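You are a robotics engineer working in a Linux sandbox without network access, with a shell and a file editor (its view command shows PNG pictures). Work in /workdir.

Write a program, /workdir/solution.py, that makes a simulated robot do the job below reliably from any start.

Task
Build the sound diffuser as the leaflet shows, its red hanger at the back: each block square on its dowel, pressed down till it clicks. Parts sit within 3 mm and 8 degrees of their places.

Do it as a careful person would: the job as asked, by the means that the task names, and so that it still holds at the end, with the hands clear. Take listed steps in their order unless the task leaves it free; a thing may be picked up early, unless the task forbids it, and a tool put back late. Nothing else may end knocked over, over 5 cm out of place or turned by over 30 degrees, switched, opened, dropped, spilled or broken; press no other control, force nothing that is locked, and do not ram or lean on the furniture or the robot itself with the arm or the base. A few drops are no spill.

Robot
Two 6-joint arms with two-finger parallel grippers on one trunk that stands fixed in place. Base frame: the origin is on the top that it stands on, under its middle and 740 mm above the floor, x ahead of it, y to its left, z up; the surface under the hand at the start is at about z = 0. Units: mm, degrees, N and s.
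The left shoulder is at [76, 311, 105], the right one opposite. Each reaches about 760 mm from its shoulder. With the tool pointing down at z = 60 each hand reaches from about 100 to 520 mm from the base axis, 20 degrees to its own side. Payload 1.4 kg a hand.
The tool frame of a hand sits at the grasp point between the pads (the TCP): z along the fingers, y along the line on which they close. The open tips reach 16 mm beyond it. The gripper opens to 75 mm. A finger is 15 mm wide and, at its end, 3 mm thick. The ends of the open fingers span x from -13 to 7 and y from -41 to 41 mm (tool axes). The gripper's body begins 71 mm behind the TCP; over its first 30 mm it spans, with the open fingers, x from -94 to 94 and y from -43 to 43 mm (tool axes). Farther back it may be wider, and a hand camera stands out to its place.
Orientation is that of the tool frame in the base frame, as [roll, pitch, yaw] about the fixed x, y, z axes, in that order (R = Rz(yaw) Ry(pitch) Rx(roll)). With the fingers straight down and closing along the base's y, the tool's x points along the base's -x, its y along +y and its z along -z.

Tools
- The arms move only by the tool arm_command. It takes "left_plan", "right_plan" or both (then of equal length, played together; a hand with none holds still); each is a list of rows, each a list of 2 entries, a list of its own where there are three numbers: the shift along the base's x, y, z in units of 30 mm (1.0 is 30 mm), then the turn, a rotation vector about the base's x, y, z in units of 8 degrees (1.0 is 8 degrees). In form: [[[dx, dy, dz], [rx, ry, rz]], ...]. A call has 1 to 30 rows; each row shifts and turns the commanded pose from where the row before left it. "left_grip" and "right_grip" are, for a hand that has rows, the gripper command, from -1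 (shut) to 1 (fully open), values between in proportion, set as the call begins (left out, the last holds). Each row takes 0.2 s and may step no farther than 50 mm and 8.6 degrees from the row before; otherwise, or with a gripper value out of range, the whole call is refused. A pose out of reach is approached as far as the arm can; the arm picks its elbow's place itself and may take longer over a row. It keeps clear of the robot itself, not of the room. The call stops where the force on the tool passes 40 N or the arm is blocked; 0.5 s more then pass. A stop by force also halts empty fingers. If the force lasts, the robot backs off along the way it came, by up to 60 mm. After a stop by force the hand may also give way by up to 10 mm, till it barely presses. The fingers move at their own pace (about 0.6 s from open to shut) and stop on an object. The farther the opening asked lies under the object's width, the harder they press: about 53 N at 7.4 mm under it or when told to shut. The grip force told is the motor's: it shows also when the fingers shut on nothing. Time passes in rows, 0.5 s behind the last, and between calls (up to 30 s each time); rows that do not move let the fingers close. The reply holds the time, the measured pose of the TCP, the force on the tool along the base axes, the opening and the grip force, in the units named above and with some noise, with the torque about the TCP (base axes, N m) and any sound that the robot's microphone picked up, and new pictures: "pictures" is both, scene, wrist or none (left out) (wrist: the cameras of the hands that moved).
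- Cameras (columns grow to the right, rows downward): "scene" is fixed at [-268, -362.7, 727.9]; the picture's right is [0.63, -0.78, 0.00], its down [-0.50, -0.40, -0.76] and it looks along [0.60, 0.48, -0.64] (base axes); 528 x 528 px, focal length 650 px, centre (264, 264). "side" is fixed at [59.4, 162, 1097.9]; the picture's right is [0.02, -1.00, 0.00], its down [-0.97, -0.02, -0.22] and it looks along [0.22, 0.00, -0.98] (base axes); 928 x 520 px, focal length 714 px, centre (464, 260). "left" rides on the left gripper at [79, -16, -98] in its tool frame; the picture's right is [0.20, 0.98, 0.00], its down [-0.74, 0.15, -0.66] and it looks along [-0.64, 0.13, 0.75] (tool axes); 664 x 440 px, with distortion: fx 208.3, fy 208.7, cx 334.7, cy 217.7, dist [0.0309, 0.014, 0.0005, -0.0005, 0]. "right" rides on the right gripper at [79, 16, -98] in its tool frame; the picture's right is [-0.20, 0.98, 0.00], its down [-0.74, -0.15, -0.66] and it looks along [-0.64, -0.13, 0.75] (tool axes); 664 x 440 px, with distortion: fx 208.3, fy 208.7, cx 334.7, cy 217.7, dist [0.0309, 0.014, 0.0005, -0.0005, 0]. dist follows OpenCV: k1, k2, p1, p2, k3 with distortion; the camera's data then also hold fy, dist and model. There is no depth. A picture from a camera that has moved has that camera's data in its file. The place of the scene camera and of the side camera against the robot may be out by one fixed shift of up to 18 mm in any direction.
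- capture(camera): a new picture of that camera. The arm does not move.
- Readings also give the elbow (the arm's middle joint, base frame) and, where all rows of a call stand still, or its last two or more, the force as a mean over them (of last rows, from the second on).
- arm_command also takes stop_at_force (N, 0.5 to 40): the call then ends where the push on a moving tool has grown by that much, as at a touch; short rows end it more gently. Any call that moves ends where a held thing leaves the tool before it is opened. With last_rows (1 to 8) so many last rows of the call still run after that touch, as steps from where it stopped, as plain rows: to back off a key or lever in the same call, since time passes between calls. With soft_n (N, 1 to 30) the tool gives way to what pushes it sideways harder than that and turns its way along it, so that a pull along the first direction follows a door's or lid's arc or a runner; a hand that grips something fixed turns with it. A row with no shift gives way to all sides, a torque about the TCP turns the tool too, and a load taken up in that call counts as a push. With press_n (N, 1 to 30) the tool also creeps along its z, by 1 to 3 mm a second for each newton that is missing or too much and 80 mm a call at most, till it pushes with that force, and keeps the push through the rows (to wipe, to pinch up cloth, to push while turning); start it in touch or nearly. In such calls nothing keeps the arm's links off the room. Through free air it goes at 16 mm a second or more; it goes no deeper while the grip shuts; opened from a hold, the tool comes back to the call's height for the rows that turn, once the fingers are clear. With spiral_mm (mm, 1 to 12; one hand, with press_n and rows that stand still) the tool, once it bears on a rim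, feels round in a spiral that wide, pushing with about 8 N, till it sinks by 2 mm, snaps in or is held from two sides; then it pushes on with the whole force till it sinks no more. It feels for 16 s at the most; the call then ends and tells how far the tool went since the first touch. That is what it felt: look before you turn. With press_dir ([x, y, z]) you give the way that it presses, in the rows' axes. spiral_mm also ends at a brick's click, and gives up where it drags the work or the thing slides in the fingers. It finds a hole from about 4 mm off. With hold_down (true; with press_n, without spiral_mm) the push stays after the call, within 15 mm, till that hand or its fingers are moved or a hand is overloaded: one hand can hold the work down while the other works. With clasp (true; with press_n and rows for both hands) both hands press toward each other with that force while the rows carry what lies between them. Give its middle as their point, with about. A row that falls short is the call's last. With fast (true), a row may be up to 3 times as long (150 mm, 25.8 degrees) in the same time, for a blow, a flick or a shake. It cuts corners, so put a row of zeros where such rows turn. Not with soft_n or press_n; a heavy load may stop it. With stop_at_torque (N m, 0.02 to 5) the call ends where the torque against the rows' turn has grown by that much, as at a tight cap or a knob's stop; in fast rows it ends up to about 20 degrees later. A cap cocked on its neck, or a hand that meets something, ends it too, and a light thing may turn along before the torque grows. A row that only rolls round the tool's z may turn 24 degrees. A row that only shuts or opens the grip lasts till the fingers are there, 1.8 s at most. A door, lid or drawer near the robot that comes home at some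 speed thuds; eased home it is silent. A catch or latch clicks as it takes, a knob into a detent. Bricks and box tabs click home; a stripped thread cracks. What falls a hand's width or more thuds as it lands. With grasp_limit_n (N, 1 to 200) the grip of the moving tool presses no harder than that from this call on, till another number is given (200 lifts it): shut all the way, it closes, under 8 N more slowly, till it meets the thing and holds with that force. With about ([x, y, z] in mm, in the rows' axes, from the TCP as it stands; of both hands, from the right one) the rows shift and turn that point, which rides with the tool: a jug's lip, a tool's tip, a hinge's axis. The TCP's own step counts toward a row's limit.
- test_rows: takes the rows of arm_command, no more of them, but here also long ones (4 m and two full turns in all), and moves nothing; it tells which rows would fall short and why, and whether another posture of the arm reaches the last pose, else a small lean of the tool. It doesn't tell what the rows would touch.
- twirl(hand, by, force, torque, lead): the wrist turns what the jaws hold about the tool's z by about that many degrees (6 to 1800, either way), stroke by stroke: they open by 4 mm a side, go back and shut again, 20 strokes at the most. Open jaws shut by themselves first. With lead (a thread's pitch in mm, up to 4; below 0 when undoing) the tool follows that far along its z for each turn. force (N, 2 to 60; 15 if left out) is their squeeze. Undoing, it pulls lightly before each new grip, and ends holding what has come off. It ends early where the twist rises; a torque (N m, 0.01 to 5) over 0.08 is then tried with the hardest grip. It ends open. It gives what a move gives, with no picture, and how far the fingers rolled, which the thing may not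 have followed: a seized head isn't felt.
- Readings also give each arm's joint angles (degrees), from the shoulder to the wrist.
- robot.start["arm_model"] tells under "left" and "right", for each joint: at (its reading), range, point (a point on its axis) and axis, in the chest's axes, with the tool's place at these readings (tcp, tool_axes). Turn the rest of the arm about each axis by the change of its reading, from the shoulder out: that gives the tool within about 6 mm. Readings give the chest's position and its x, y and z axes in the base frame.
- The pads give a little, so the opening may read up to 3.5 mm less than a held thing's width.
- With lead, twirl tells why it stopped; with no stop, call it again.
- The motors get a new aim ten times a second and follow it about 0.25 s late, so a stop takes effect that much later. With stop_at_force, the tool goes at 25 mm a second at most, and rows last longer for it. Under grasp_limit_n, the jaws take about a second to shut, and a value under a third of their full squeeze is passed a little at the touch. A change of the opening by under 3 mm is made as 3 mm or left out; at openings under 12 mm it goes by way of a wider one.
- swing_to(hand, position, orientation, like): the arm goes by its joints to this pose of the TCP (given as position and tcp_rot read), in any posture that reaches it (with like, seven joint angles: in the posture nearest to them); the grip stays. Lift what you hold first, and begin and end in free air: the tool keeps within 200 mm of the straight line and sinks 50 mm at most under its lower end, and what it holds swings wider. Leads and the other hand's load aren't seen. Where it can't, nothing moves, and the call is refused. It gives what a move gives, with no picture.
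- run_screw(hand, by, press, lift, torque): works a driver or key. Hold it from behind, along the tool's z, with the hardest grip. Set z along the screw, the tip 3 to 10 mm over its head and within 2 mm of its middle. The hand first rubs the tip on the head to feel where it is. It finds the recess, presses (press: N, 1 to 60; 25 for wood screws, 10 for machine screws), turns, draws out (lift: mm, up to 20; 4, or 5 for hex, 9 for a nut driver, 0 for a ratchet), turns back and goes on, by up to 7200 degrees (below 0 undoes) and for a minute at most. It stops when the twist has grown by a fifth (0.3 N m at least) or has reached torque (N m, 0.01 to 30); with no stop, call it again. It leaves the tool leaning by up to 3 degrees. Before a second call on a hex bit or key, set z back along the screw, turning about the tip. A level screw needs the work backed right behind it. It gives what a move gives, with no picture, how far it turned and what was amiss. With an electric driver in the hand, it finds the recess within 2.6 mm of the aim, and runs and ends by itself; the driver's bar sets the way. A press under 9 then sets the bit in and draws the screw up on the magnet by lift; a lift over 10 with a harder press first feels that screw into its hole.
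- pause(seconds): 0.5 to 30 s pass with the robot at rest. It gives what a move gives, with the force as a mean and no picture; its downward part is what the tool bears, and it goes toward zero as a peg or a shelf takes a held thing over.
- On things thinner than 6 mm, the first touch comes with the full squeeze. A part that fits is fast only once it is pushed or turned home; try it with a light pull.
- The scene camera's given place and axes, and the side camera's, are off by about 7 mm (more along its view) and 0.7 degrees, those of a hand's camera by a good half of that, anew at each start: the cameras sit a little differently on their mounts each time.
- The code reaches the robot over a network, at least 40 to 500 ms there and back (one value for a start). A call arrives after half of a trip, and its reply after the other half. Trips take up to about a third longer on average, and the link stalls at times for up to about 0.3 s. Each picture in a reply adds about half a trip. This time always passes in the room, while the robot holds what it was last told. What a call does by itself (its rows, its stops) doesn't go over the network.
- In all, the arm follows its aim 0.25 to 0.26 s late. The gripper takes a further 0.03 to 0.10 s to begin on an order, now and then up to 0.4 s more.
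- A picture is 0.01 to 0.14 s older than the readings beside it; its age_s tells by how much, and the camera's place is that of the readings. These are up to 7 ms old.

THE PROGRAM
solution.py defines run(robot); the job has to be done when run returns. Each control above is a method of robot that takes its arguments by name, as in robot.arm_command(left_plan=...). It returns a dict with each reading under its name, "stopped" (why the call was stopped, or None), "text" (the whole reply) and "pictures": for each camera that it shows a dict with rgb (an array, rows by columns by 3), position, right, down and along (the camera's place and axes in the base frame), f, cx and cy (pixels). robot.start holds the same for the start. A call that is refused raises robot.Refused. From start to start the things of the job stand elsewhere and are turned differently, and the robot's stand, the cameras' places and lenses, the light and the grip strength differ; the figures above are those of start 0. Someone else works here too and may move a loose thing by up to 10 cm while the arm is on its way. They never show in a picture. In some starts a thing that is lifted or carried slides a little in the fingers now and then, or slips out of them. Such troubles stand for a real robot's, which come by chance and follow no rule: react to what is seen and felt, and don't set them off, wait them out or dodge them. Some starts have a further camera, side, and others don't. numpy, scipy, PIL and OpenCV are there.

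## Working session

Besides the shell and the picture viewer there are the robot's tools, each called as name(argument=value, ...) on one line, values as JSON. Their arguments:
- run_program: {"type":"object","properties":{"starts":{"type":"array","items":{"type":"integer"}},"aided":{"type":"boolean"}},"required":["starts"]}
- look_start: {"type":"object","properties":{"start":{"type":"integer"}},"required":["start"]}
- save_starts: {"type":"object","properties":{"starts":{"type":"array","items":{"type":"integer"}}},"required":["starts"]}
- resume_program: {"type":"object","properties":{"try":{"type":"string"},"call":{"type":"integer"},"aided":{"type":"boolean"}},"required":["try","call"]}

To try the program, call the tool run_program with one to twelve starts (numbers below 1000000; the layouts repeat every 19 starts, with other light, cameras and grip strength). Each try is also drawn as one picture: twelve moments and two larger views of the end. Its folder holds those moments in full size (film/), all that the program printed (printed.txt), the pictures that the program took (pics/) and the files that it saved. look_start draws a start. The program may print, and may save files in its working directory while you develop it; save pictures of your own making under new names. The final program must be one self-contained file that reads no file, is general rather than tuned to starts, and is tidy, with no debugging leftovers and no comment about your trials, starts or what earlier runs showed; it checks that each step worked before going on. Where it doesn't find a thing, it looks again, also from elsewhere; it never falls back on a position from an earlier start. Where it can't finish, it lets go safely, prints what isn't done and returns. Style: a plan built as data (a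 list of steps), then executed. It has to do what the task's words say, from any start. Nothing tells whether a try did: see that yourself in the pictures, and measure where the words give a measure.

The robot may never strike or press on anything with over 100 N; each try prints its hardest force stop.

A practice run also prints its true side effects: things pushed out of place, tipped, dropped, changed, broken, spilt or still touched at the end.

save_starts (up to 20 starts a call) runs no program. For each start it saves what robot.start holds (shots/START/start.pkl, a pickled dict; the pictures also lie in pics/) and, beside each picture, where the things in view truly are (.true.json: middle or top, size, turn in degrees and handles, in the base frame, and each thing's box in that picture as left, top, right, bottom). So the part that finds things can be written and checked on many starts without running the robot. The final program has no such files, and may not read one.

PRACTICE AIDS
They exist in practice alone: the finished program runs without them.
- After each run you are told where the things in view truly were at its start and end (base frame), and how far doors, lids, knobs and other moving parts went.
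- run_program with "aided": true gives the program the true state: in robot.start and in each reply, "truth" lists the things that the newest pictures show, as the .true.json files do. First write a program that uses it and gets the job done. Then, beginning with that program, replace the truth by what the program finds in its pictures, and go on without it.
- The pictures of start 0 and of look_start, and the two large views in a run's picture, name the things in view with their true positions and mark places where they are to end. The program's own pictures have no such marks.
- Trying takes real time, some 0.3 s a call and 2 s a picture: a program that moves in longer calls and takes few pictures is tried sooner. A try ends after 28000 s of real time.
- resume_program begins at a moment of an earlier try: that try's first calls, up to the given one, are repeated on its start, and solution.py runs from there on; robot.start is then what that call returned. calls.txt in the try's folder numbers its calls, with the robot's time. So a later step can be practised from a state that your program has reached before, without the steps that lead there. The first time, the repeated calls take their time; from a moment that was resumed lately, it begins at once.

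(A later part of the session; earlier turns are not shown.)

```bash
cd /workdir && ls -la . src runs | head -100 && cat build.py && wc -l src/*.py *.py
```

```text
.:
total 160
drwxr-xr-x  9 agent agent  4096 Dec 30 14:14 .
drwxr-xr-x 22 root  root   4096 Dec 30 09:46 ..
drwxr-xr-x  2 agent agent  4096 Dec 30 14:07 __pycache__
-rw-r--r--  1 agent agent  3931 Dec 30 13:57 base.py
-rw-r--r--  1 agent agent   203 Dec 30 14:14 build.py
-rw-r--r--  1 agent agent 33288 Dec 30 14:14 core.py
-rw-r--r--  1 agent agent  1117 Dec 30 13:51 devlog.py
-rw-r--r--  1 agent agent  1375 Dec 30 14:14 dv.py
-rw-r--r--  1 agent agent   763 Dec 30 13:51 kin.py
-rw-r--r--  1 agent agent   313 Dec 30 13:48 mont.py
drwxr-xr-x  2 agent agent  4096 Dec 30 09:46 pics
drwxr-xr-x 15 agent agent  4096 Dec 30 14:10 runs
-rw-r--r--  1 agent agent   807 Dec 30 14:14 shades.py
drwxr-xr-x 22 agent agent  4096 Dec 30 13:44 shots
-rw-r--r--  1 agent agent   632 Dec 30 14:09 solution.py
drwxr-xr-x  2 agent agent  4096 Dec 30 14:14 src
drwxr-xr-x  3 agent agent  4096 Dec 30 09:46 start0
-rw-r--r--  1 agent agent  1147 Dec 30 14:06 sv.py
-rw-r--r--  1 agent agent   761 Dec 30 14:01 t1.py
-rw-r--r--  1 agent agent  1095 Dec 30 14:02 t2.py
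-rw-r--r--  1 agent agent  3817 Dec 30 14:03 t3.py
-rw-r--r--  1 agent agent  1678 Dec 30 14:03 t4.py
-rw-r--r--  1 agent agent   846 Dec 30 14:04 t5.py
-rw-r--r--  1 agent agent  1030 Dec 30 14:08 t6.py
-rw-r--r--  1 agent agent   405 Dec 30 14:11 t7.py
-rw-r--r--  1 agent agent  1205 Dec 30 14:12 t8.py
-rw-r--r--  1 agent agent   869 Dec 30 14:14 t9.py
drwxr-xr-x  2 agent agent  4096 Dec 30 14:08 tmp
-rw-r--r--  1 agent agent   218 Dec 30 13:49 truth.py
-rw-r--r--  1 agent agent  1492 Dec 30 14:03 vis0.py
-rw-r--r--  1 agent agent   185 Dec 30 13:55 zoom.py

runs:
total 60
drwxr-xr-x 15 agent agent 4096 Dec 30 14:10 .
drwxr-xr-x  9 agent agent 4096 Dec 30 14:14 ..
drwxr-xr-x  3 agent agent 4096 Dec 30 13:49 002_start4
drwxr-xr-x  4 agent agent 4096 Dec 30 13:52 003_start0
drwxr-xr-x  4 agent agent 4096 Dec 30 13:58 004_start6
drwxr-xr-x  4 agent agent 4096 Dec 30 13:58 004_start9
drwxr-xr-x  4 agent agent 4096 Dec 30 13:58 005_start6
drwxr-xr-x  4 agent agent 4096 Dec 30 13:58 005_start9
drwxr-xr-x  4 agent agent 4096 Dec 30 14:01 006_start9
drwxr-xr-x  4 agent agent 4096 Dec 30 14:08 007_start0
drwxr-xr-x  4 agent agent 4096 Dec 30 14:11 008_start1
drwxr-xr-x  4 agent agent 4096 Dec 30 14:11 008_start14
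drwxr-xr-x  4 agent agent 4096 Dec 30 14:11 008_start16
drwxr-xr-x  4 agent agent 4096 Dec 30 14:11 008_start4
drwxr-xr-x  4 agent agent 4096 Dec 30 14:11 008_start7

src:
total 52
drwxr-xr-x 2 agent agent  4096 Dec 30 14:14 .
drwxr-xr-x 9 agent agent  4096 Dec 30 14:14 ..
-rw-r--r-- 1 agent agent  6573 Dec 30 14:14 1_geometry.py
-rw-r--r-- 1 agent agent 12354 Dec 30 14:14 2_pictures.py
-rw-r--r-- 1 agent agent 13651 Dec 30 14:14 3_world.py
-rw-r--r-- 1 agent agent   720 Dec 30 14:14 shades.txt
import glob
s=''.join(open(f).read() for f in sorted(glob.glob('/workdir/src/[0-9]*.py'))).replace('#SHADES\n',open('/workdir/src/shades.txt').read())
open('/workdir/core.py','w').write(s.rstrip()+'\n')
  183 src/1_geometry.py
  260 src/2_pictures.py
  290 src/3_world.py
   78 base.py
    3 build.py
  740 core.py
   28 devlog.py
   23 dv.py
   19 kin.py
    8 mont.py
    9 shades.py
   15 solution.py
   17 sv.py
   13 t1.py
   17 t2.py
   65 t3.py
   29 t4.py
   15 t5.py
   16 t6.py
    7 t7.py
   23 t8.py
   14 t9.py
    7 truth.py
   25 vis0.py
    4 zoom.py
 1908 total
```

```bash
cd /workdir && cat src/1_geometry.py
```

```text
"""Builds the sound diffuser: turns the panel's hanger to the back, then sets the blocks on their
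dowels in the leaflet's order.

The hands' cameras do all the seeing. One filter fits the outlines of the panel and the blocks to
each picture and so learns both where the things are and how far each arm is from its readings.
Lengths are in mm, angles in degrees, poses are 4 x 4 matrices in the base frame.
"""
import itertools
from functools import lru_cache

import cv2
import numpy as np
from scipy.spatial.transform import Rotation

# ---------------------------------------------------------------------------------- the product

HEIGHT = {"cream": 30.0, "orange": 50.0, "blue": 70.0, "brown": 90.0}
WIDTH = 40.0
LEAFLET = (  # seen from above, the hanger beyond the first row
    ("blue", "cream", "brown", "orange", "blue", "cream"),
    ("orange", "brown", "cream", "blue", "cream", "brown"),
    ("brown", "cream", "blue", "orange", "brown", "orange"),
)
PITCH = 42.0
PANEL_HALF = np.array([133.0, 70.0])  # its own axes: x along the rows, y toward the hanger
FLOOR, RIM_TOP, RIM_WIDTH, DOWEL_TOP, DOWEL_RADIUS = 10.0, 14.0, 5.9, 21.5, 3.5
HANGER = np.array([[-22.0, 70.0, 0.0], [22.0, 98.0, 4.0]])
SLOTS = tuple(itertools.product(range(3), range(6)))


def slot_place(slot):
    return np.array([(slot[1] - 2.5) * PITCH, (1 - slot[0]) * PITCH, 0.0])


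# ------------------------------------------------------------------------------------- geometry

X, Y, Z = np.eye(3)
CORNERS = np.array(list(itertools.product((-1.0, 1.0), repeat=3)))


def rigid(p=(0, 0, 0), R=np.eye(3)):
    p, R = np.asarray(p, float), np.asarray(R, float)
    T = np.zeros(np.broadcast_shapes(p.shape[:-1], R.shape[:-2]) + (4, 4))
    T[..., :3, :3], T[..., :3, 3], T[..., 3, 3] = R, p, 1
    return T


def spin(axis, angle):
    """Rotation about the x (0), y (1) or z (2) axis."""
    a = np.radians(np.asarray(angle, float))
    i, j = (axis + 1) % 3, (axis + 2) % 3
    R = np.zeros(a.shape + (3, 3))
    R[..., axis, axis] = 1
    R[..., i, i] = R[..., j, j] = np.cos(a)
    R[..., j, i], R[..., i, j] = np.sin(a), -np.sin(a)
    return R


def turn(vector):
    return Rotation.from_rotvec(vector, degrees=True).as_matrix()


def rotvec(R):
    return Rotation.from_matrix(R).as_rotvec(degrees=True)


def flip(M):
    return np.swapaxes(M, -1, -2)


def inv(T):
    R = flip(T[..., :3, :3])
    return rigid(-(R @ T[..., :3, 3, None])[..., 0], R)


def apply(T, points):
    return points @ flip(T[..., :3, :3]) + (T[..., None, :3, 3] if T.ndim > 2 else T[:3, 3])


def about(twist, centre):
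    """The motion that turns by twist[3:] about centre and shifts by twist[:3]."""
    R = turn(twist[..., 3:])
    return rigid(centre - R @ centre + twist[..., :3], R)


def norm(v):
    return np.linalg.norm(v, axis=-1)


def gap(A, B):
    """The shift and turn that lead from pose A to pose B."""
    return np.concatenate([B[..., :3, 3] - A[..., :3, 3], rotvec(B[..., :3, :3] @ flip(A[..., :3, :3]))], -1)


def heading(T):
    return np.degrees(np.arctan2(T[1, 0], T[0, 0]))


def wrap(angle, period=360):
    return (angle + period / 2) % period - period / 2


def box_distance(points, pose, half):
    """Signed distance of points from a box."""
    d = np.abs((points - pose[:3, 3]) @ pose[:3, :3]) - half
    return norm(np.maximum(d, 0)) + np.minimum(d.max(-1), 0)


# ------------------------------------------------------------------------------------- the arms

HANDS = ("left", "right")
SIDE = {"left": 1, "right": -1}
BASE = {hand: np.array([60.0, 300.0 * SIDE[hand], 105.0]) for hand in HANDS}
LINKS = np.array([[0, 0, 0], [20, 0, 0], [0, 0, 264], [245, 0, 60], [74, 0, 0], [0, 0, 0.0]])
AXES = (2, 1, 1, 1, 2, 0)
FLANGE = rigid((166.3, 0, -44), spin(1, 90))
LIMITS = np.array([[-145, 145], [-88, 118], [-88, 85], [-88, 88], [-88, 88], [-118, 118.0]])
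MOUNT = {"left": rigid((78.7, -16.1, -98), turn((-34.3, -28.0, 74.7))),
         "right": rigid((78.7, 16.3, -98), turn((-29.5, -36.2, 96.8)))}
OPEN = 75.0


def tool_pose(p, yaw=0.0, tilt=0.0, roll=0.0):
    """Fingers down, closing across the direction yaw and pointing that way by tilt."""
    return rigid(p, spin(2, yaw) @ spin(1, 180 - np.asarray(tilt, float)) @ spin(0, roll))


def frames(hand, q):
    """The frames of the six joints and of the tool."""
    T, chain = rigid(BASE[hand]), []
    for i, axis in enumerate(AXES):
        T = T @ rigid(LINKS[i], spin(axis, q[..., i]))
        chain.append(T)
    return chain + [T @ FLANGE]


def fk(hand, q):
    return frames(hand, q)[-1]


def ik(hand, T):
    """Joint angles for tool poses, elbow up; NaN out of reach."""
    F = T @ inv(FLANGE)
    w = F[..., :3, 3] - BASE[hand]
    swing = np.arctan2(w[..., 1], w[..., 0])
    R = spin(2, -np.degrees(swing)) @ F[..., :3, :3]
    pitch = np.arctan2(-R[..., 2, 0], R[..., 0, 0])
    upper, fore, wrist = norm(LINKS[2:5])
    r = norm(w[..., :2]) - LINKS[1, 0] - wrist * np.cos(pitch)
    z = w[..., 2] + wrist * np.sin(pitch)
    d = np.hypot(r, z)
    with np.errstate(invalid="ignore"):
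        shoulder = np.arctan2(r, z) - np.arccos((upper ** 2 + d ** 2 - fore ** 2) / (2 * upper * d))
        elbow = np.arccos((d ** 2 - upper ** 2 - fore ** 2) / (2 * upper * fore))
    elbow = elbow - np.arctan2(LINKS[3, 0], LINKS[3, 2])
    return np.degrees(np.stack([swing, shoulder, elbow, pitch - shoulder - elbow,
                                np.arcsin(np.clip(R[..., 1, 0], -1, 1)),
                                np.arctan2(-R[..., 1, 2], R[..., 1, 1])], -1))


def slack(q):
    """How far the joints are from their ends."""
    return np.nan_to_num(np.minimum(q - LIMITS[:, 0], LIMITS[:, 1] - q).min(-1), nan=-99.0)


def joint_twists(hand, q, centre):
    """Shift of centre and turn of the tool for one degree of each joint (6 x 6)."""
    chain = frames(hand, q)
    axes = np.array([T[:3, axis] for T, axis in zip(chain, AXES)])
    points = np.array([T[:3, 3] for T in chain[:6]])
    return np.hstack([np.radians(np.cross(axes, centre - points)), axes]).T


def finger_points(width):
    """Points on both fingers (2 x n x 3): triangular plates that thicken toward the hand."""
    points = []
    for z, far, thick in ((16, -2, 3), (9, -9, 4.5), (2, -16, 6.5), (-6, -24, 10), (-16, -34, 15),
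                          (-28, -48, 21), (-40, -67, 27), (-50, -92, 31), (-70, -92, 31)):
        for x in np.linspace(8, far, 2 + int((8 - far) / 14)):
            points += [(x, width / 2, z), (x, width / 2 + thick, z)]
    return np.array([points, points]) * np.array([[[1, 1, 1]], [[1, -1, 1]]])
```

```bash
cd /workdir && cat src/2_pictures.py
```

```text
# ------------------------------------------------------------------------------------- pictures

# Each material's shades as Gaussians over log green, log red/green and log green/blue, taken
# against the table top: weight, mean, and the upper triangle of the inverse covariance's root.
SHADES = (
#SHADES
)
MATERIALS = tuple(dict.fromkeys(shade[0] for shade in SHADES))


def tones(rgb):
    r, g, b = cv2.split(np.log(cv2.GaussianBlur(rgb.astype(np.float32), (0, 0), 0.8) + 2))
    return np.dstack([g, r - g, g - b])


def table_tone(tone, before=None):
    """The tone of the lit table top, the least red of the bright and nearly grey things in view."""
    t = tone[:260:3, ::3].reshape(-1, 3)
    t = t[(t[:, 0] > 3.6) & (t[:, 1] > -0.25) & (t[:, 1] < 0.22) & (t[:, 2] > 0.02) & (t[:, 2] < 0.5)]
    if before is not None:
        t = t[(abs(t[:, 1] - before[1]) < 0.07) & (abs(t[:, 0] - before[0]) < 0.7)]
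        if len(t) < 1500:
            return before
    t = t[abs(t[:, 1] - np.percentile(t[:, 1], 25)) < 0.04]
    return np.median(t[t[:, 0] >= np.median(t[:, 0])], axis=0)


def classify(tone):
    """For each material, how likely each pixel shows it."""
    odds = {name: 0 for name in MATERIALS}
    for name, weight, mean, root in SHADES:
        U = np.zeros((3, 3), np.float32)
        U[np.triu_indices(3)] = root
        d = cv2.transform(tone, np.c_[U, -U @ np.float32(mean)])
        odds[name] = odds[name] + weight * U.diagonal().prod() * (1 + cv2.transform(d * d, np.ones((1, 3))) / 8) ** -5.5
    total = sum(odds.values()) + 0.002
    return {name: (value / total).astype(np.float32) for name, value in odds.items()}


def sample(image, pixels):
    """The image's values at any array of pixel positions; 0 outside it."""
    flat = pixels.reshape(-1, 2)
    grid = np.zeros((len(flat) // 1000 + 1, 1000, 2), np.float32)
    grid.reshape(-1, 2)[:len(flat)] = flat
    values = cv2.remap(image, grid, None, cv2.INTER_LINEAR)
    return values.reshape((-1,) + image.shape[2:])[:len(flat)].reshape(pixels.shape[:-1] + image.shape[2:])


class View:
    """A picture from a hand's camera, with the joint readings and opening that go with it."""

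    def __init__(self, picture, hand, q, width, white):
        self.hand, self.q, self.width = hand, q, width
        self.focal = np.float32([picture["f"], picture["fy"]])
        self.centre = np.float32([picture["cx"], picture["cy"]])
        self.lens = [float(k) for k in picture["dist"]]
        self.image = cv2.GaussianBlur(picture["rgb"].astype(np.float32), (0, 0), 0.6)
        tone = tones(picture["rgb"])
        self.white = table_tone(tone, white)
        self.shows = classify(tone - self.white)
        self.pose = self.clear = None
        self.blurs = {}

    def place(self, tool, mount):
        """Sets the camera's pose and masks out the gripper."""
        self.pose = tool @ mount
        mask = np.zeros(self.image.shape[:2], np.uint8)
        body = np.array([[x, y, z] for x in (12, -90) for y in (-50, 50) for z in (-66, -135)], float)
        for part in (*finger_points(self.width), body):
            fill(mask, self.pixels(apply(inv(mount), part)))
        mask[[0, -1]] = mask[:, [0, -1]] = 1
        self.clear = 1 - cv2.dilate(mask, np.ones((7, 7), np.uint8)).astype(np.float32)

    def pixels(self, points):
        """Where points given in the camera's frame show."""
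        k1, k2, p1, p2, k3 = self.lens
        depth = np.maximum(points[..., 2], 1)
        x, y = points[..., 0] / depth, points[..., 1] / depth
        r = np.minimum(x * x + y * y, 6)
        bent = np.stack([x * k + 2 * p1 * x * y + p2 * (r + 2 * x * x),
                         y * k + p1 * (r + 2 * y * y) + 2 * p2 * x * y], -1)
        return np.clip(bent * self.focal + self.centre, -3000, 3000)

    def project(self, points):
        return self.pixels((points - self.pose[:3, 3]) @ self.pose[:3, :3])

    def sees(self, points):
        return sample(self.clear, self.project(points)) > 0.99

    def blurred(self, material, sigma):
        key = material, 2 ** round(np.log2(max(sigma, 1)))
        if key not in self.blurs:
            self.blurs[key] = cv2.GaussianBlur(self.shows[material], (0, 0), key[1])
        return self.blurs[key]


def fill(mask, pixels):
    cv2.fillConvexPoly(mask, cv2.convexHull(np.round(pixels).astype(np.int32)), 1)


# Edges are rows of: a point, the normals of the two faces that meet there, material, kind.
SOLID, BRIGHT = 0, 1  # the edge of a box; the border of a lit patch within the same material


def edge_rows(points, first, second, material, kind=SOLID):
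    rows = np.zeros((len(points), 11))
    rows[:, :3], rows[:, 3:6], rows[:, 6:9], rows[:, 9:] = points, first, second, (MATERIALS.index(material), kind)
    return rows


def box_edges(half, material, spacing):
    rows = []
    for along, s, t in itertools.product(range(3), (-1, 1), (-1, 1)):
        d, first, second = np.roll(np.eye(3), -along, axis=0) * [[1], [s], [t]]
        count = max(2, round(2 * half[along] / spacing))
        steps = ((np.arange(count) + 0.5) / count * 2 - 1)[:, None]
        rows.append(edge_rows((first + second + d * steps) * half, first, second, material))
    return np.vstack(rows)


def moved_edges(T, edges):
    R = T[:3, :3]
    return np.hstack([apply(T, edges[:, :3]), edges[:, 3:6] @ R.T, edges[:, 6:9] @ R.T, edges[:, 9:]])


def block_half(colour):
    return np.array([WIDTH, WIDTH, HEIGHT[colour]]) / 2


@lru_cache(None)
def block_edges(colour, spacing=5.0):
    return box_edges(block_half(colour), colour, spacing)


@lru_cache(None)
def panel_edges():
    board = np.r_[PANEL_HALF, RIM_TOP / 2]
    inner = box_edges(board - (RIM_WIDTH, RIM_WIDTH, 0), "wood", 6.0)
    inner = inner[inner[:, 2] > RIM_TOP / 2 - 0.1]
    inner[:, 3:9] *= (-1, -1, 1, -1, -1, 1)
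    inner[:, 10] = BRIGHT
    rows = [moved_edges(rigid(Z * RIM_TOP / 2), np.vstack([box_edges(board, "wood", 6.0), inner]))]
    hanger = moved_edges(rigid(HANGER.mean(0)), box_edges((HANGER[1] - HANGER[0]) / 2, "red", 12.0))
    rows.append(hanger[hanger[:, 1] > HANGER[0, 1] + 1])
    ring = spin(2, np.arange(0, 360, 60)) @ X
    for slot in SLOTS:
        rows.append(edge_rows(slot_place(slot) + ring * DOWEL_RADIUS + Z * DOWEL_TOP, ring, Z, "wood", BRIGHT))
    return np.vstack(rows)


def hidden(points, eye, boxes):
    """Which points lie behind one of the boxes."""
    result = np.zeros(len(points), bool)
    for pose, half in boxes:
        start = (points - pose[:3, 3]) @ pose[:3, :3]
        ray = (eye - points) @ pose[:3, :3] + 1e-9
        a, b = (half - 0.3 - start) / ray, (0.3 - half - start) / ray
        enter, leave = np.minimum(a, b).max(1), np.maximum(a, b).min(1)
        result |= (enter < leave) & (leave > 0) & (enter < 1)
    return result


def visible_edges(view, edges, boxes):
    """The edge points that the view shows, and which of them lie on an outline."""
    sight = view.pose[:3, 3] - edges[:, :3]
    sight /= norm(sight)[:, None]
    first, second = (sight * edges[:, 3:6]).sum(1), (sight * edges[:, 6:9]).sum(1)
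    keep = (np.maximum(first, second) > 0) & view.sees(edges[:, :3])
    keep &= (edges[:, 10] == BRIGHT) | (np.minimum(first, second) < 0) | (np.minimum(first, second) > 0.15)
    keep[keep] = ~hidden(edges[keep, :3], view.pose[:3, 3], boxes)
    return edges[keep], ((first * second < 0) & (edges[:, 10] == SOLID))[keep]


def match_edges(view, edges, outline, reach):
    """Searches across each edge point; gives the pixel offset, its gradient in space, and the match's worth."""
    points, out = edges[:, :3], edges[:, 3:6] + edges[:, 6:9]
    here = view.project(points)
    slope = np.stack([view.project(points + axis * 0.1) - here for axis in (X, Y, Z)], -1) * 10
    along = (slope @ np.cross(edges[:, 3:6], edges[:, 6:9])[..., None])[..., 0]
    along /= norm(along)[:, None] + 1e-9
    across = along[:, ::-1] * (1, -1)
    gradient = (across[:, None] @ slope)[:, 0]
    bright = edges[:, 10] == BRIGHT
    sign = np.sign((gradient * np.where(bright[:, None], edges[:, 3:6] + edges[:, 6:9] - Z, out)).sum(1))[:, None]
    across, gradient = across * sign, gradient * sign
    steps = np.arange(-reach - 2.5, reach + 2.6, 0.5)
    line = here[:, None] + across[:, None] * steps[:, None]
    colour = sum(sample(view.image, line + along[:, None] * k) for k in (-1.2, 0, 1.2)) / 3
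    own = np.zeros(line.shape[:2], np.float32)
    for index in np.unique(edges[:, 9]).astype(int):
        rows = edges[:, 9] == index
        own[rows] = sample(view.shows[MATERIALS[index]], line[rows])
    change = colour[:, 5:-3] - colour[:, 3:-5]
    level = colour[:, 4:-4] + 8
    light = change.mean(-1)
    hue = norm(change - level * (light / level.mean(-1))[..., None])
    strength = np.where(bright[:, None], np.maximum(-light, 0), np.hypot(light, 2 * hue))
    inside, outside = own[:, :-8], own[:, 8:]
    fitting = np.where(outline[:, None], inside * (1.15 - outside), inside * (outside + 0.05))
    contrast = strength / level.mean(-1)
    worth = (fitting * contrast ** 2 / (contrast ** 2 + 0.06 ** 2))[:, 1:-1]
    before, peak, after = strength[:, :-2], strength[:, 1:-1], strength[:, 2:]
    worth = worth * (peak >= before) * (peak > after)
    offset = steps[5:-5] + 0.25 * (before - after) / np.minimum(before - 2 * peak + after, -1e-6)
    best = np.arange(len(edges)), np.argmax(worth * np.exp(-(steps[5:-5] / reach) ** 2), 1)
    worth = np.minimum(worth[best], 1)
    return np.where(worth > 0, offset[best], 0), gradient, worth


def outline_contrast(view, edges, motions, depth):
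    """For each motion of an outline, how well it parts its material from the rest."""
    total = np.zeros(len(motions))
    to_camera = (inv(view.pose) @ motions).astype(np.float32)
    scale = view.focal[0] / np.median(norm(edges[:, :3] - view.pose[:3, 3]))
    for index in np.unique(edges[:, 9]).astype(int):
        rows = edges[edges[:, 9] == index].astype(np.float32)
        out = (rows[:, 3:6] + rows[:, 6:9]) * depth
        inner, outer = (view.pixels(apply(to_camera, rows[:, :3] + s * out)) for s in (-1, 1))
        shows = view.blurred(MATERIALS[index], 0.5 * depth * scale)
        total += ((sample(shows, inner) - sample(shows, outer) - 0.2) * sample(view.clear, inner)
                  * sample(view.clear, outer)).sum(1)
    return total


def seek(outlines, centre, covariance, rng, tries=300):
    """The twist about centre that lays outlines (pairs of view and edges) best on their pictures."""
    root = np.linalg.cholesky(covariance + 1e-6 * np.eye(6))
    points = np.vstack([edges[:, :3] for _, edges in outlines])
    spread = np.sqrt(np.trace(covariance[:3, :3]) / 3) + np.radians(
        np.sqrt(np.trace(covariance[3:, 3:]) / 3)) * np.median(norm(points - centre))
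    mean, shape = np.zeros(6), np.eye(6)
    for _ in range(int(np.clip(4 + 2.2 * np.log2(spread), 4, 14))):
        draws = mean + rng.normal(size=(tries, 6)) @ np.linalg.cholesky(shape).T
        draws[0] = mean
        motions = about(draws @ root.T, centre)
        depth = np.clip(spread * 0.8, 2, 10)
        score = sum(outline_contrast(view, edges[::1 + len(edges) // 250], motions, depth) for view, edges in outlines)
        best = draws[np.argsort(0.15 * norm(draws) ** 2 - score)[:tries // 12]]
        mean, shape = best.mean(0), 0.35 * shape + 0.65 * np.cov(best.T)
        spread *= 0.75
    return root @ mean


def finger_tips(views):
    """Pixels of the two open fingertips: what stays dark through all these views."""
    grey = np.percentile([view.image[140:260, 220:460].mean(-1) for view in views], 80, axis=0)
    tips = []
    for u, v in views[0].pixels(apply(inv(MOUNT[views[0].hand]), FINGER_TIPS)) - (220, 140):
        left, top = max(int(u) - 18, 0), max(int(v) - 18, 0)
        patch = cv2.resize(grey[top:int(v) + 26, left:int(u) + 18], None, fx=4, fy=4)
        dark = patch < (np.percentile(patch, 4) + np.median(patch[:50])) / 2
        count, labels, stats, _ = cv2.connectedComponentsWithStats(dark.astype(np.uint8))
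        if count < 2:
            return None
        rows, columns = np.nonzero(labels == 1 + stats[1:, cv2.CC_STAT_AREA].argmax())
        tips.append((np.array([columns[rows < rows.min() + 6].mean(), rows.min()]) - 1.5) / 4 + (left + 220, top + 140))
    return np.array(tips)
```

```bash
cd /workdir && cat src/3_world.py
```

```text
# ------------------------------------------------------------------------------- what is where

FINGER_TIPS = np.array([[7.0, 38.8, 16.0], [7.0, -38.8, 16.0]])
WORK_AREA = np.array([[110.0, -470.0], [560.0, 790.0]])
ARM_DOUBT = [1.0, 1.5, 1.5, 1.5, 1.5, 1.5] + [3.0] * 3 + [0.4] * 3  # joint offsets, camera mount
PLAY = [0.15, 0.12, 0.15, 0.2, 0.2, 0.2]  # what changes in the joints from one pose to the next


class Thing:
    """The panel or a block. A block's z runs from its hole to its top."""

    def __init__(self, colour, index):
        self.colour, self.span = colour, slice(index, index + 6)
        self.pose = None  # in the base frame; in the tool's frame while a hand holds it
        self.hand = self.slot = None
        self.sure = 0.0  # the evidence that the hole is at -z
        self.misses = 0


def lever(point, axes, centre):
    """Turns a twist about point, given in axes, into a twist about centre in the base frame."""
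    M = np.kron(np.eye(2), axes)
    M[:3, 3:] = np.radians(np.cross(axes.T, centre - point)).T
    return M


class World:
    """A Kalman filter over the arms' errors and the poses of the panel and the blocks."""

    def __init__(self):
        self.panel = Thing("wood", 36)
        colours = [colour for row in LEAFLET for colour in row]
        self.blocks = [Thing(colour, 42 + 6 * i) for i, colour in enumerate(colours)]
        self.arm = {hand: 18 * i for i, hand in enumerate(HANDS)}
        self.errors = {hand: np.zeros(18) for hand in HANDS}
        self.cov = np.diag(np.square((ARM_DOUBT + PLAY) * 2 + [1.0] * 114))
        self.rng = np.random.default_rng(0)

    def offset(self, hand):
        return self.errors[hand][:6] + self.errors[hand][12:]

    def tool(self, hand, q):
        return fk(hand, q + self.offset(hand))

    def mount(self, hand):
        return about(self.errors[hand][6:12], MOUNT[hand][:3, 3]) @ MOUNT[hand]

    def place_view(self, view):
        view.place(self.tool(view.hand, view.q), self.mount(view.hand))

    def loose(self):
        return [b for b in self.blocks if b.pose is not None and b.slot is None and b.hand is None]

    def missing(self):
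        return [b for b in self.blocks if b.pose is None and b.slot is None]

    def seated(self):
        return {b.slot: b for b in self.blocks if b.slot is not None}

    def seat(self, slot):
        """A block's pose on the panel, in the panel's frame."""
        return rigid(slot_place(slot) + Z * (FLOOR + HEIGHT[LEAFLET[slot[0]][slot[1]]] / 2))

    def located(self, thing, view):
        return self.tool(view.hand, view.q) @ thing.pose if thing.hand else thing.pose

    def panel_boxes(self, pose):
        return [(pose @ rigid(Z * FLOOR / 2), np.r_[PANEL_HALF, FLOOR / 2])] + [
            (pose @ self.seat(slot), block_half(b.colour)) for slot, b in self.seated().items()]

    def boxes(self, view):
        """All that may hide something from the view."""
        boxes = [] if self.panel.pose is None else self.panel_boxes(self.panel.pose)
        blocks = self.loose() + [b for b in self.blocks if b.hand == view.hand]
        return boxes + [(self.located(b, view), block_half(b.colour)) for b in blocks]

    def shape(self, thing):
        if thing is not self.panel:
            return block_edges(thing.colour)
        return np.vstack([panel_edges()] + [moved_edges(self.seat(slot), block_edges(b.colour, 8.0))
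                                            for slot, b in self.seated().items()])

    def shown(self, view, thing):
        edges = moved_edges(self.located(thing, view), self.shape(thing))
        return visible_edges(view, edges, self.boxes(view))

    def reset(self, thing, pose, doubt):
        """Gives a thing a new pose that owes nothing to earlier pictures."""
        thing.pose, thing.misses = pose, 0
        self.restart(thing.span, doubt)

    def restart(self, span, doubt):
        self.cov[span], self.cov[:, span] = 0, 0
        self.cov[span, span] = np.diag(np.square(doubt))

    def loosen(self, thing, doubt):
        self.cov[thing.span, thing.span] += np.diag(np.square(doubt))

    def forget_play(self, hand):
        self.errors[hand][12:] = 0
        self.restart(slice(self.arm[hand] + 12, self.arm[hand] + 18), PLAY)

    def shift(self, step):
        for hand, start in self.arm.items():
            self.errors[hand] += step[start:start + 18]
        for thing in [self.panel] + self.blocks:
            if thing.pose is not None:
                thing.pose = about(step[thing.span], thing.pose[:3, 3]) @ thing.pose

    def sensitivity(self, view, thing, centre):
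        """How the thing (None: the room) twists about centre, against the camera, with each unknown."""
        S, start = np.zeros((6, len(self.cov))), self.arm[view.hand]
        axes = self.tool(view.hand, view.q)[:3, :3]
        S[:, start + 6:start + 12] = -lever(view.pose[:3, 3], axes, centre)
        if thing is not None:
            S[:, thing.span] = lever(self.located(thing, view)[:3, 3], axes if thing.hand else np.eye(3), centre)
        if thing is None or not thing.hand:
            joints = joint_twists(view.hand, view.q + self.offset(view.hand), centre)
            S[:, start:start + 6] = S[:, start + 12:start + 18] = -joints
        return S

    def constrain(self, H, residual, sigma):
        gain = self.cov @ H.T @ np.linalg.inv(H @ self.cov @ H.T + np.diag(np.square(sigma)))
        self.shift(gain @ residual)
        self.cov = self.cov - gain @ H @ self.cov

    def learn_mount(self, views):
        """Ties the camera's place on the hand to where it sees the fingertips."""
        view, seen = views[0], finger_tips(views)

        def tips(error):
            mount = about(error, MOUNT[view.hand][:3, 3]) @ MOUNT[view.hand]
            return view.pixels(apply(inv(mount), FINGER_TIPS)).ravel()

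        error, start = self.errors[view.hand][6:12], self.arm[view.hand] + 6
        if seen is None or abs(norm(seen[0] - seen[1]) / norm(np.subtract(*tips(error).reshape(2, 2))) - 1) > 0.12:
            return
        H = np.zeros((4, len(self.cov)))
        H[:, start:start + 6] = np.transpose([tips(error + e) - tips(error) for e in np.eye(6)])
        self.constrain(H, seen.ravel() - tips(error), [0.8] * 4)

    def coarse_step(self, view, things, whose):
        """A wide search for the twist of things, ascribed to one of them or (None) to the camera."""
        self.place_view(view)
        edges = [e[outline] for e, outline in (self.shown(view, thing) for thing in things)]
        if sum(map(len, edges)) < 12:
            return np.zeros(len(self.cov))
        edges = np.vstack(edges)
        centre = np.median(edges[:, :3], axis=0)
        S = self.sensitivity(view, whose, centre)
        spread = S @ self.cov @ S.T + 1e-3 * np.eye(6)
        step = self.cov @ S.T @ np.linalg.solve(spread, seek([(view, edges)], centre, 2 * spread, self.rng))
        self.shift(step)
        return step

    def absorb(self, view, things, sought=()):
        """Fits things to the view and takes in what it tells; the sought ones may be farther off."""
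        self.forget_play(view.hand)
        step = np.zeros(len(self.cov))
        steady = [t for t in things if t not in sought and not t.hand]
        if steady:
            step += self.coarse_step(view, steady, None)
        for thing in sought:
            step += self.coarse_step(view, [thing], thing)
        for reach in (4.0, 3.0, 2.0, 2.0):
            self.place_view(view)
            A, b = np.zeros_like(self.cov), np.zeros(len(step))
            for thing in things:
                edges, outline = self.shown(view, thing)
                if len(edges) < 6:
                    continue
                offset, gradient, worth = match_edges(view, edges, outline, reach)
                centre = edges[:, :3].mean(0)
                J = np.hstack([gradient, np.radians(np.cross(edges[:, :3] - centre, gradient))])
                weight = worth / (1 + (offset * 3 / reach) ** 2) / np.maximum(1, 0.8 * norm(gradient)) ** 2
                S = self.sensitivity(view, thing, centre)
                A += S.T @ (J.T * weight) @ J @ S
                b += S.T @ (J.T * weight) @ offset
            posterior = np.linalg.solve(np.eye(len(step)) + self.cov @ A, self.cov)
            better = posterior @ (b + A @ step)
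            self.shift(better - step)
            step = better
        self.cov = (posterior + posterior.T) / 2
        self.place_view(view)

    def agreement(self, view, thing):
        """How many points of the thing's outline the view should show, and the share that it does."""
        edges, outline = self.shown(view, thing)
        if outline.sum() < 6:
            return 0, 0.0
        offset, _, worth = match_edges(view, edges[outline], outline[outline], 2.0)
        return int(outline.sum()), float(np.mean((abs(offset) < 1.3) & (worth > 0.08)))

    def panel_guesses(self, views, count=4):
        """Poses at which the views show a board of the panel's size with a red hanger."""
        cell = 4.0
        xs, ys = (np.arange(low - 150, high + 150, cell) for low, high in WORK_AREA.T)
        grid = np.stack([*np.meshgrid(xs, ys), np.full((len(ys), len(xs)), FLOOR)], -1)
        pixels = [view.project(grid) for view in views]
        seen = [sample(view.clear, p) * np.exp(-(norm(grid - view.pose[:3, 3]) / 330) ** 4) for view, p in zip(views, pixels)]
        top = {m: (sum(sample(v.shows[m], p) * s for v, p, s in zip(views, pixels, seen))
                   / (sum(seen) + 0.02)).astype(np.float32) for m in MATERIALS}
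        solid = top["wood"] + bool(self.seated()) * sum(top[colour] for colour in HEIGHT)
        offsets = np.stack(np.meshgrid(*[np.arange(-44, 45) * cell] * 2), -1)
        scores = []
        yaws = np.arange(0, 360, 6)
        for yaw in yaws:
            local = offsets @ spin(2, yaw)[:2, :2]
            edge = (abs(local) - PANEL_HALF).max(-1)
            hanger = (abs(local - HANGER.mean(0)[:2]) < (34, 22)).all(-1)
            parts = ((solid - top["table"], edge < -4), (top["table"] - solid, (edge > 6) & (edge < 24)),
                     (2 * top["red"], hanger))
            scores.append(sum(cv2.filter2D(image, -1, (part / part.sum()).astype(np.float32)) for image, part in parts))
        scores, guesses = np.array(scores), []
        for _ in range(count):
            k, j, i = np.unravel_index(scores.argmax(), scores.shape)
            guesses.append(rigid((xs[i], ys[j], 0), spin(2, yaws[k])))
            scores[abs(wrap(yaws - yaws[k])) < 30, max(j - 10, 0):j + 11, max(i - 10, 0):i + 11] = -9
        return guesses

    def trial(self, view, thing):
        """Tries to fit the thing to the view; gives its agreement and the state that would result."""
        before = self.state()
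        self.absorb(view, [thing], [thing])
        result = self.agreement(view, thing), self.state()
        self.restore(before)
        return result

    def state(self):
        things = [self.panel] + self.blocks
        return self.cov.copy(), {hand: e.copy() for hand, e in self.errors.items()}, [t.pose for t in things]

    def restore(self, state):
        self.cov, self.errors = state[0].copy(), {hand: e.copy() for hand, e in state[1].items()}
        for thing, pose in zip([self.panel] + self.blocks, state[2]):
            thing.pose = pose

    def lock_on(self, views, tries=3):
        """The best fit of the panel among the views nearest to it, as its worth and its state."""
        def size(view):
            self.place_view(view)
            edges, outline = self.shown(view, self.panel)
            return (1 / norm(edges[outline, :3] - view.pose[:3, 3])).sum()

        results = [self.trial(view, self.panel) for view in sorted(views, key=size, reverse=True)[:tries]]
        return max(((share * min(count / 80, 1), state) for (count, share), state in results), key=lambda r: r[0])

    def find_panel(self, views):
        for view in views:
            self.place_view(view)
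        results = []
        for guess in self.panel_guesses(views):
            self.reset(self.panel, guess, [12, 12, 0.1, 0.03, 0.03, 4])
            worth, state = self.lock_on(views, 2)
            before = self.state()
            self.restore(state)
            results.append((worth * min(1, 0.4 + self.hanger_seen(views)), state))
            self.restore(before)
            if results[-1][0] > 0.75:
                break
        worth, state = max(results, key=lambda r: r[0])
        if worth < 0.55:
            self.panel.pose = None
            return False
        self.restore(state)
        return True

    def hanger_seen(self, views):
        """The share of red where the hanger should show; 1 if it is nowhere in sight."""
        points = apply(self.panel.pose, HANGER.mean(0) + np.array([[x, y, 2] for x in (-13, 13) for y in (0, 7)]))
        shares = []
        for view in views:
            self.place_view(view)
            if (view.sees(points) & ~hidden(points, view.pose[:3, 3], self.boxes(view))).all():
                shares.append(sample(view.shows["red"], view.project(points)).mean())
        return max(shares, default=1.0)

    def calibrate(self, views):
        """Learns an arm's errors from its views of the panel, the nearest first."""
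        worth, state = self.lock_on(views)
        if worth < 0.5:
            return False
        self.restore(state)
        for view in sorted(views, key=lambda v: norm(v.pose[:2, 3] - self.panel.pose[:2, 3])):
            (count, share), state = self.trial(view, self.panel)
            if count > 40 and share > 0.6:
                self.restore(state)
        return True
```

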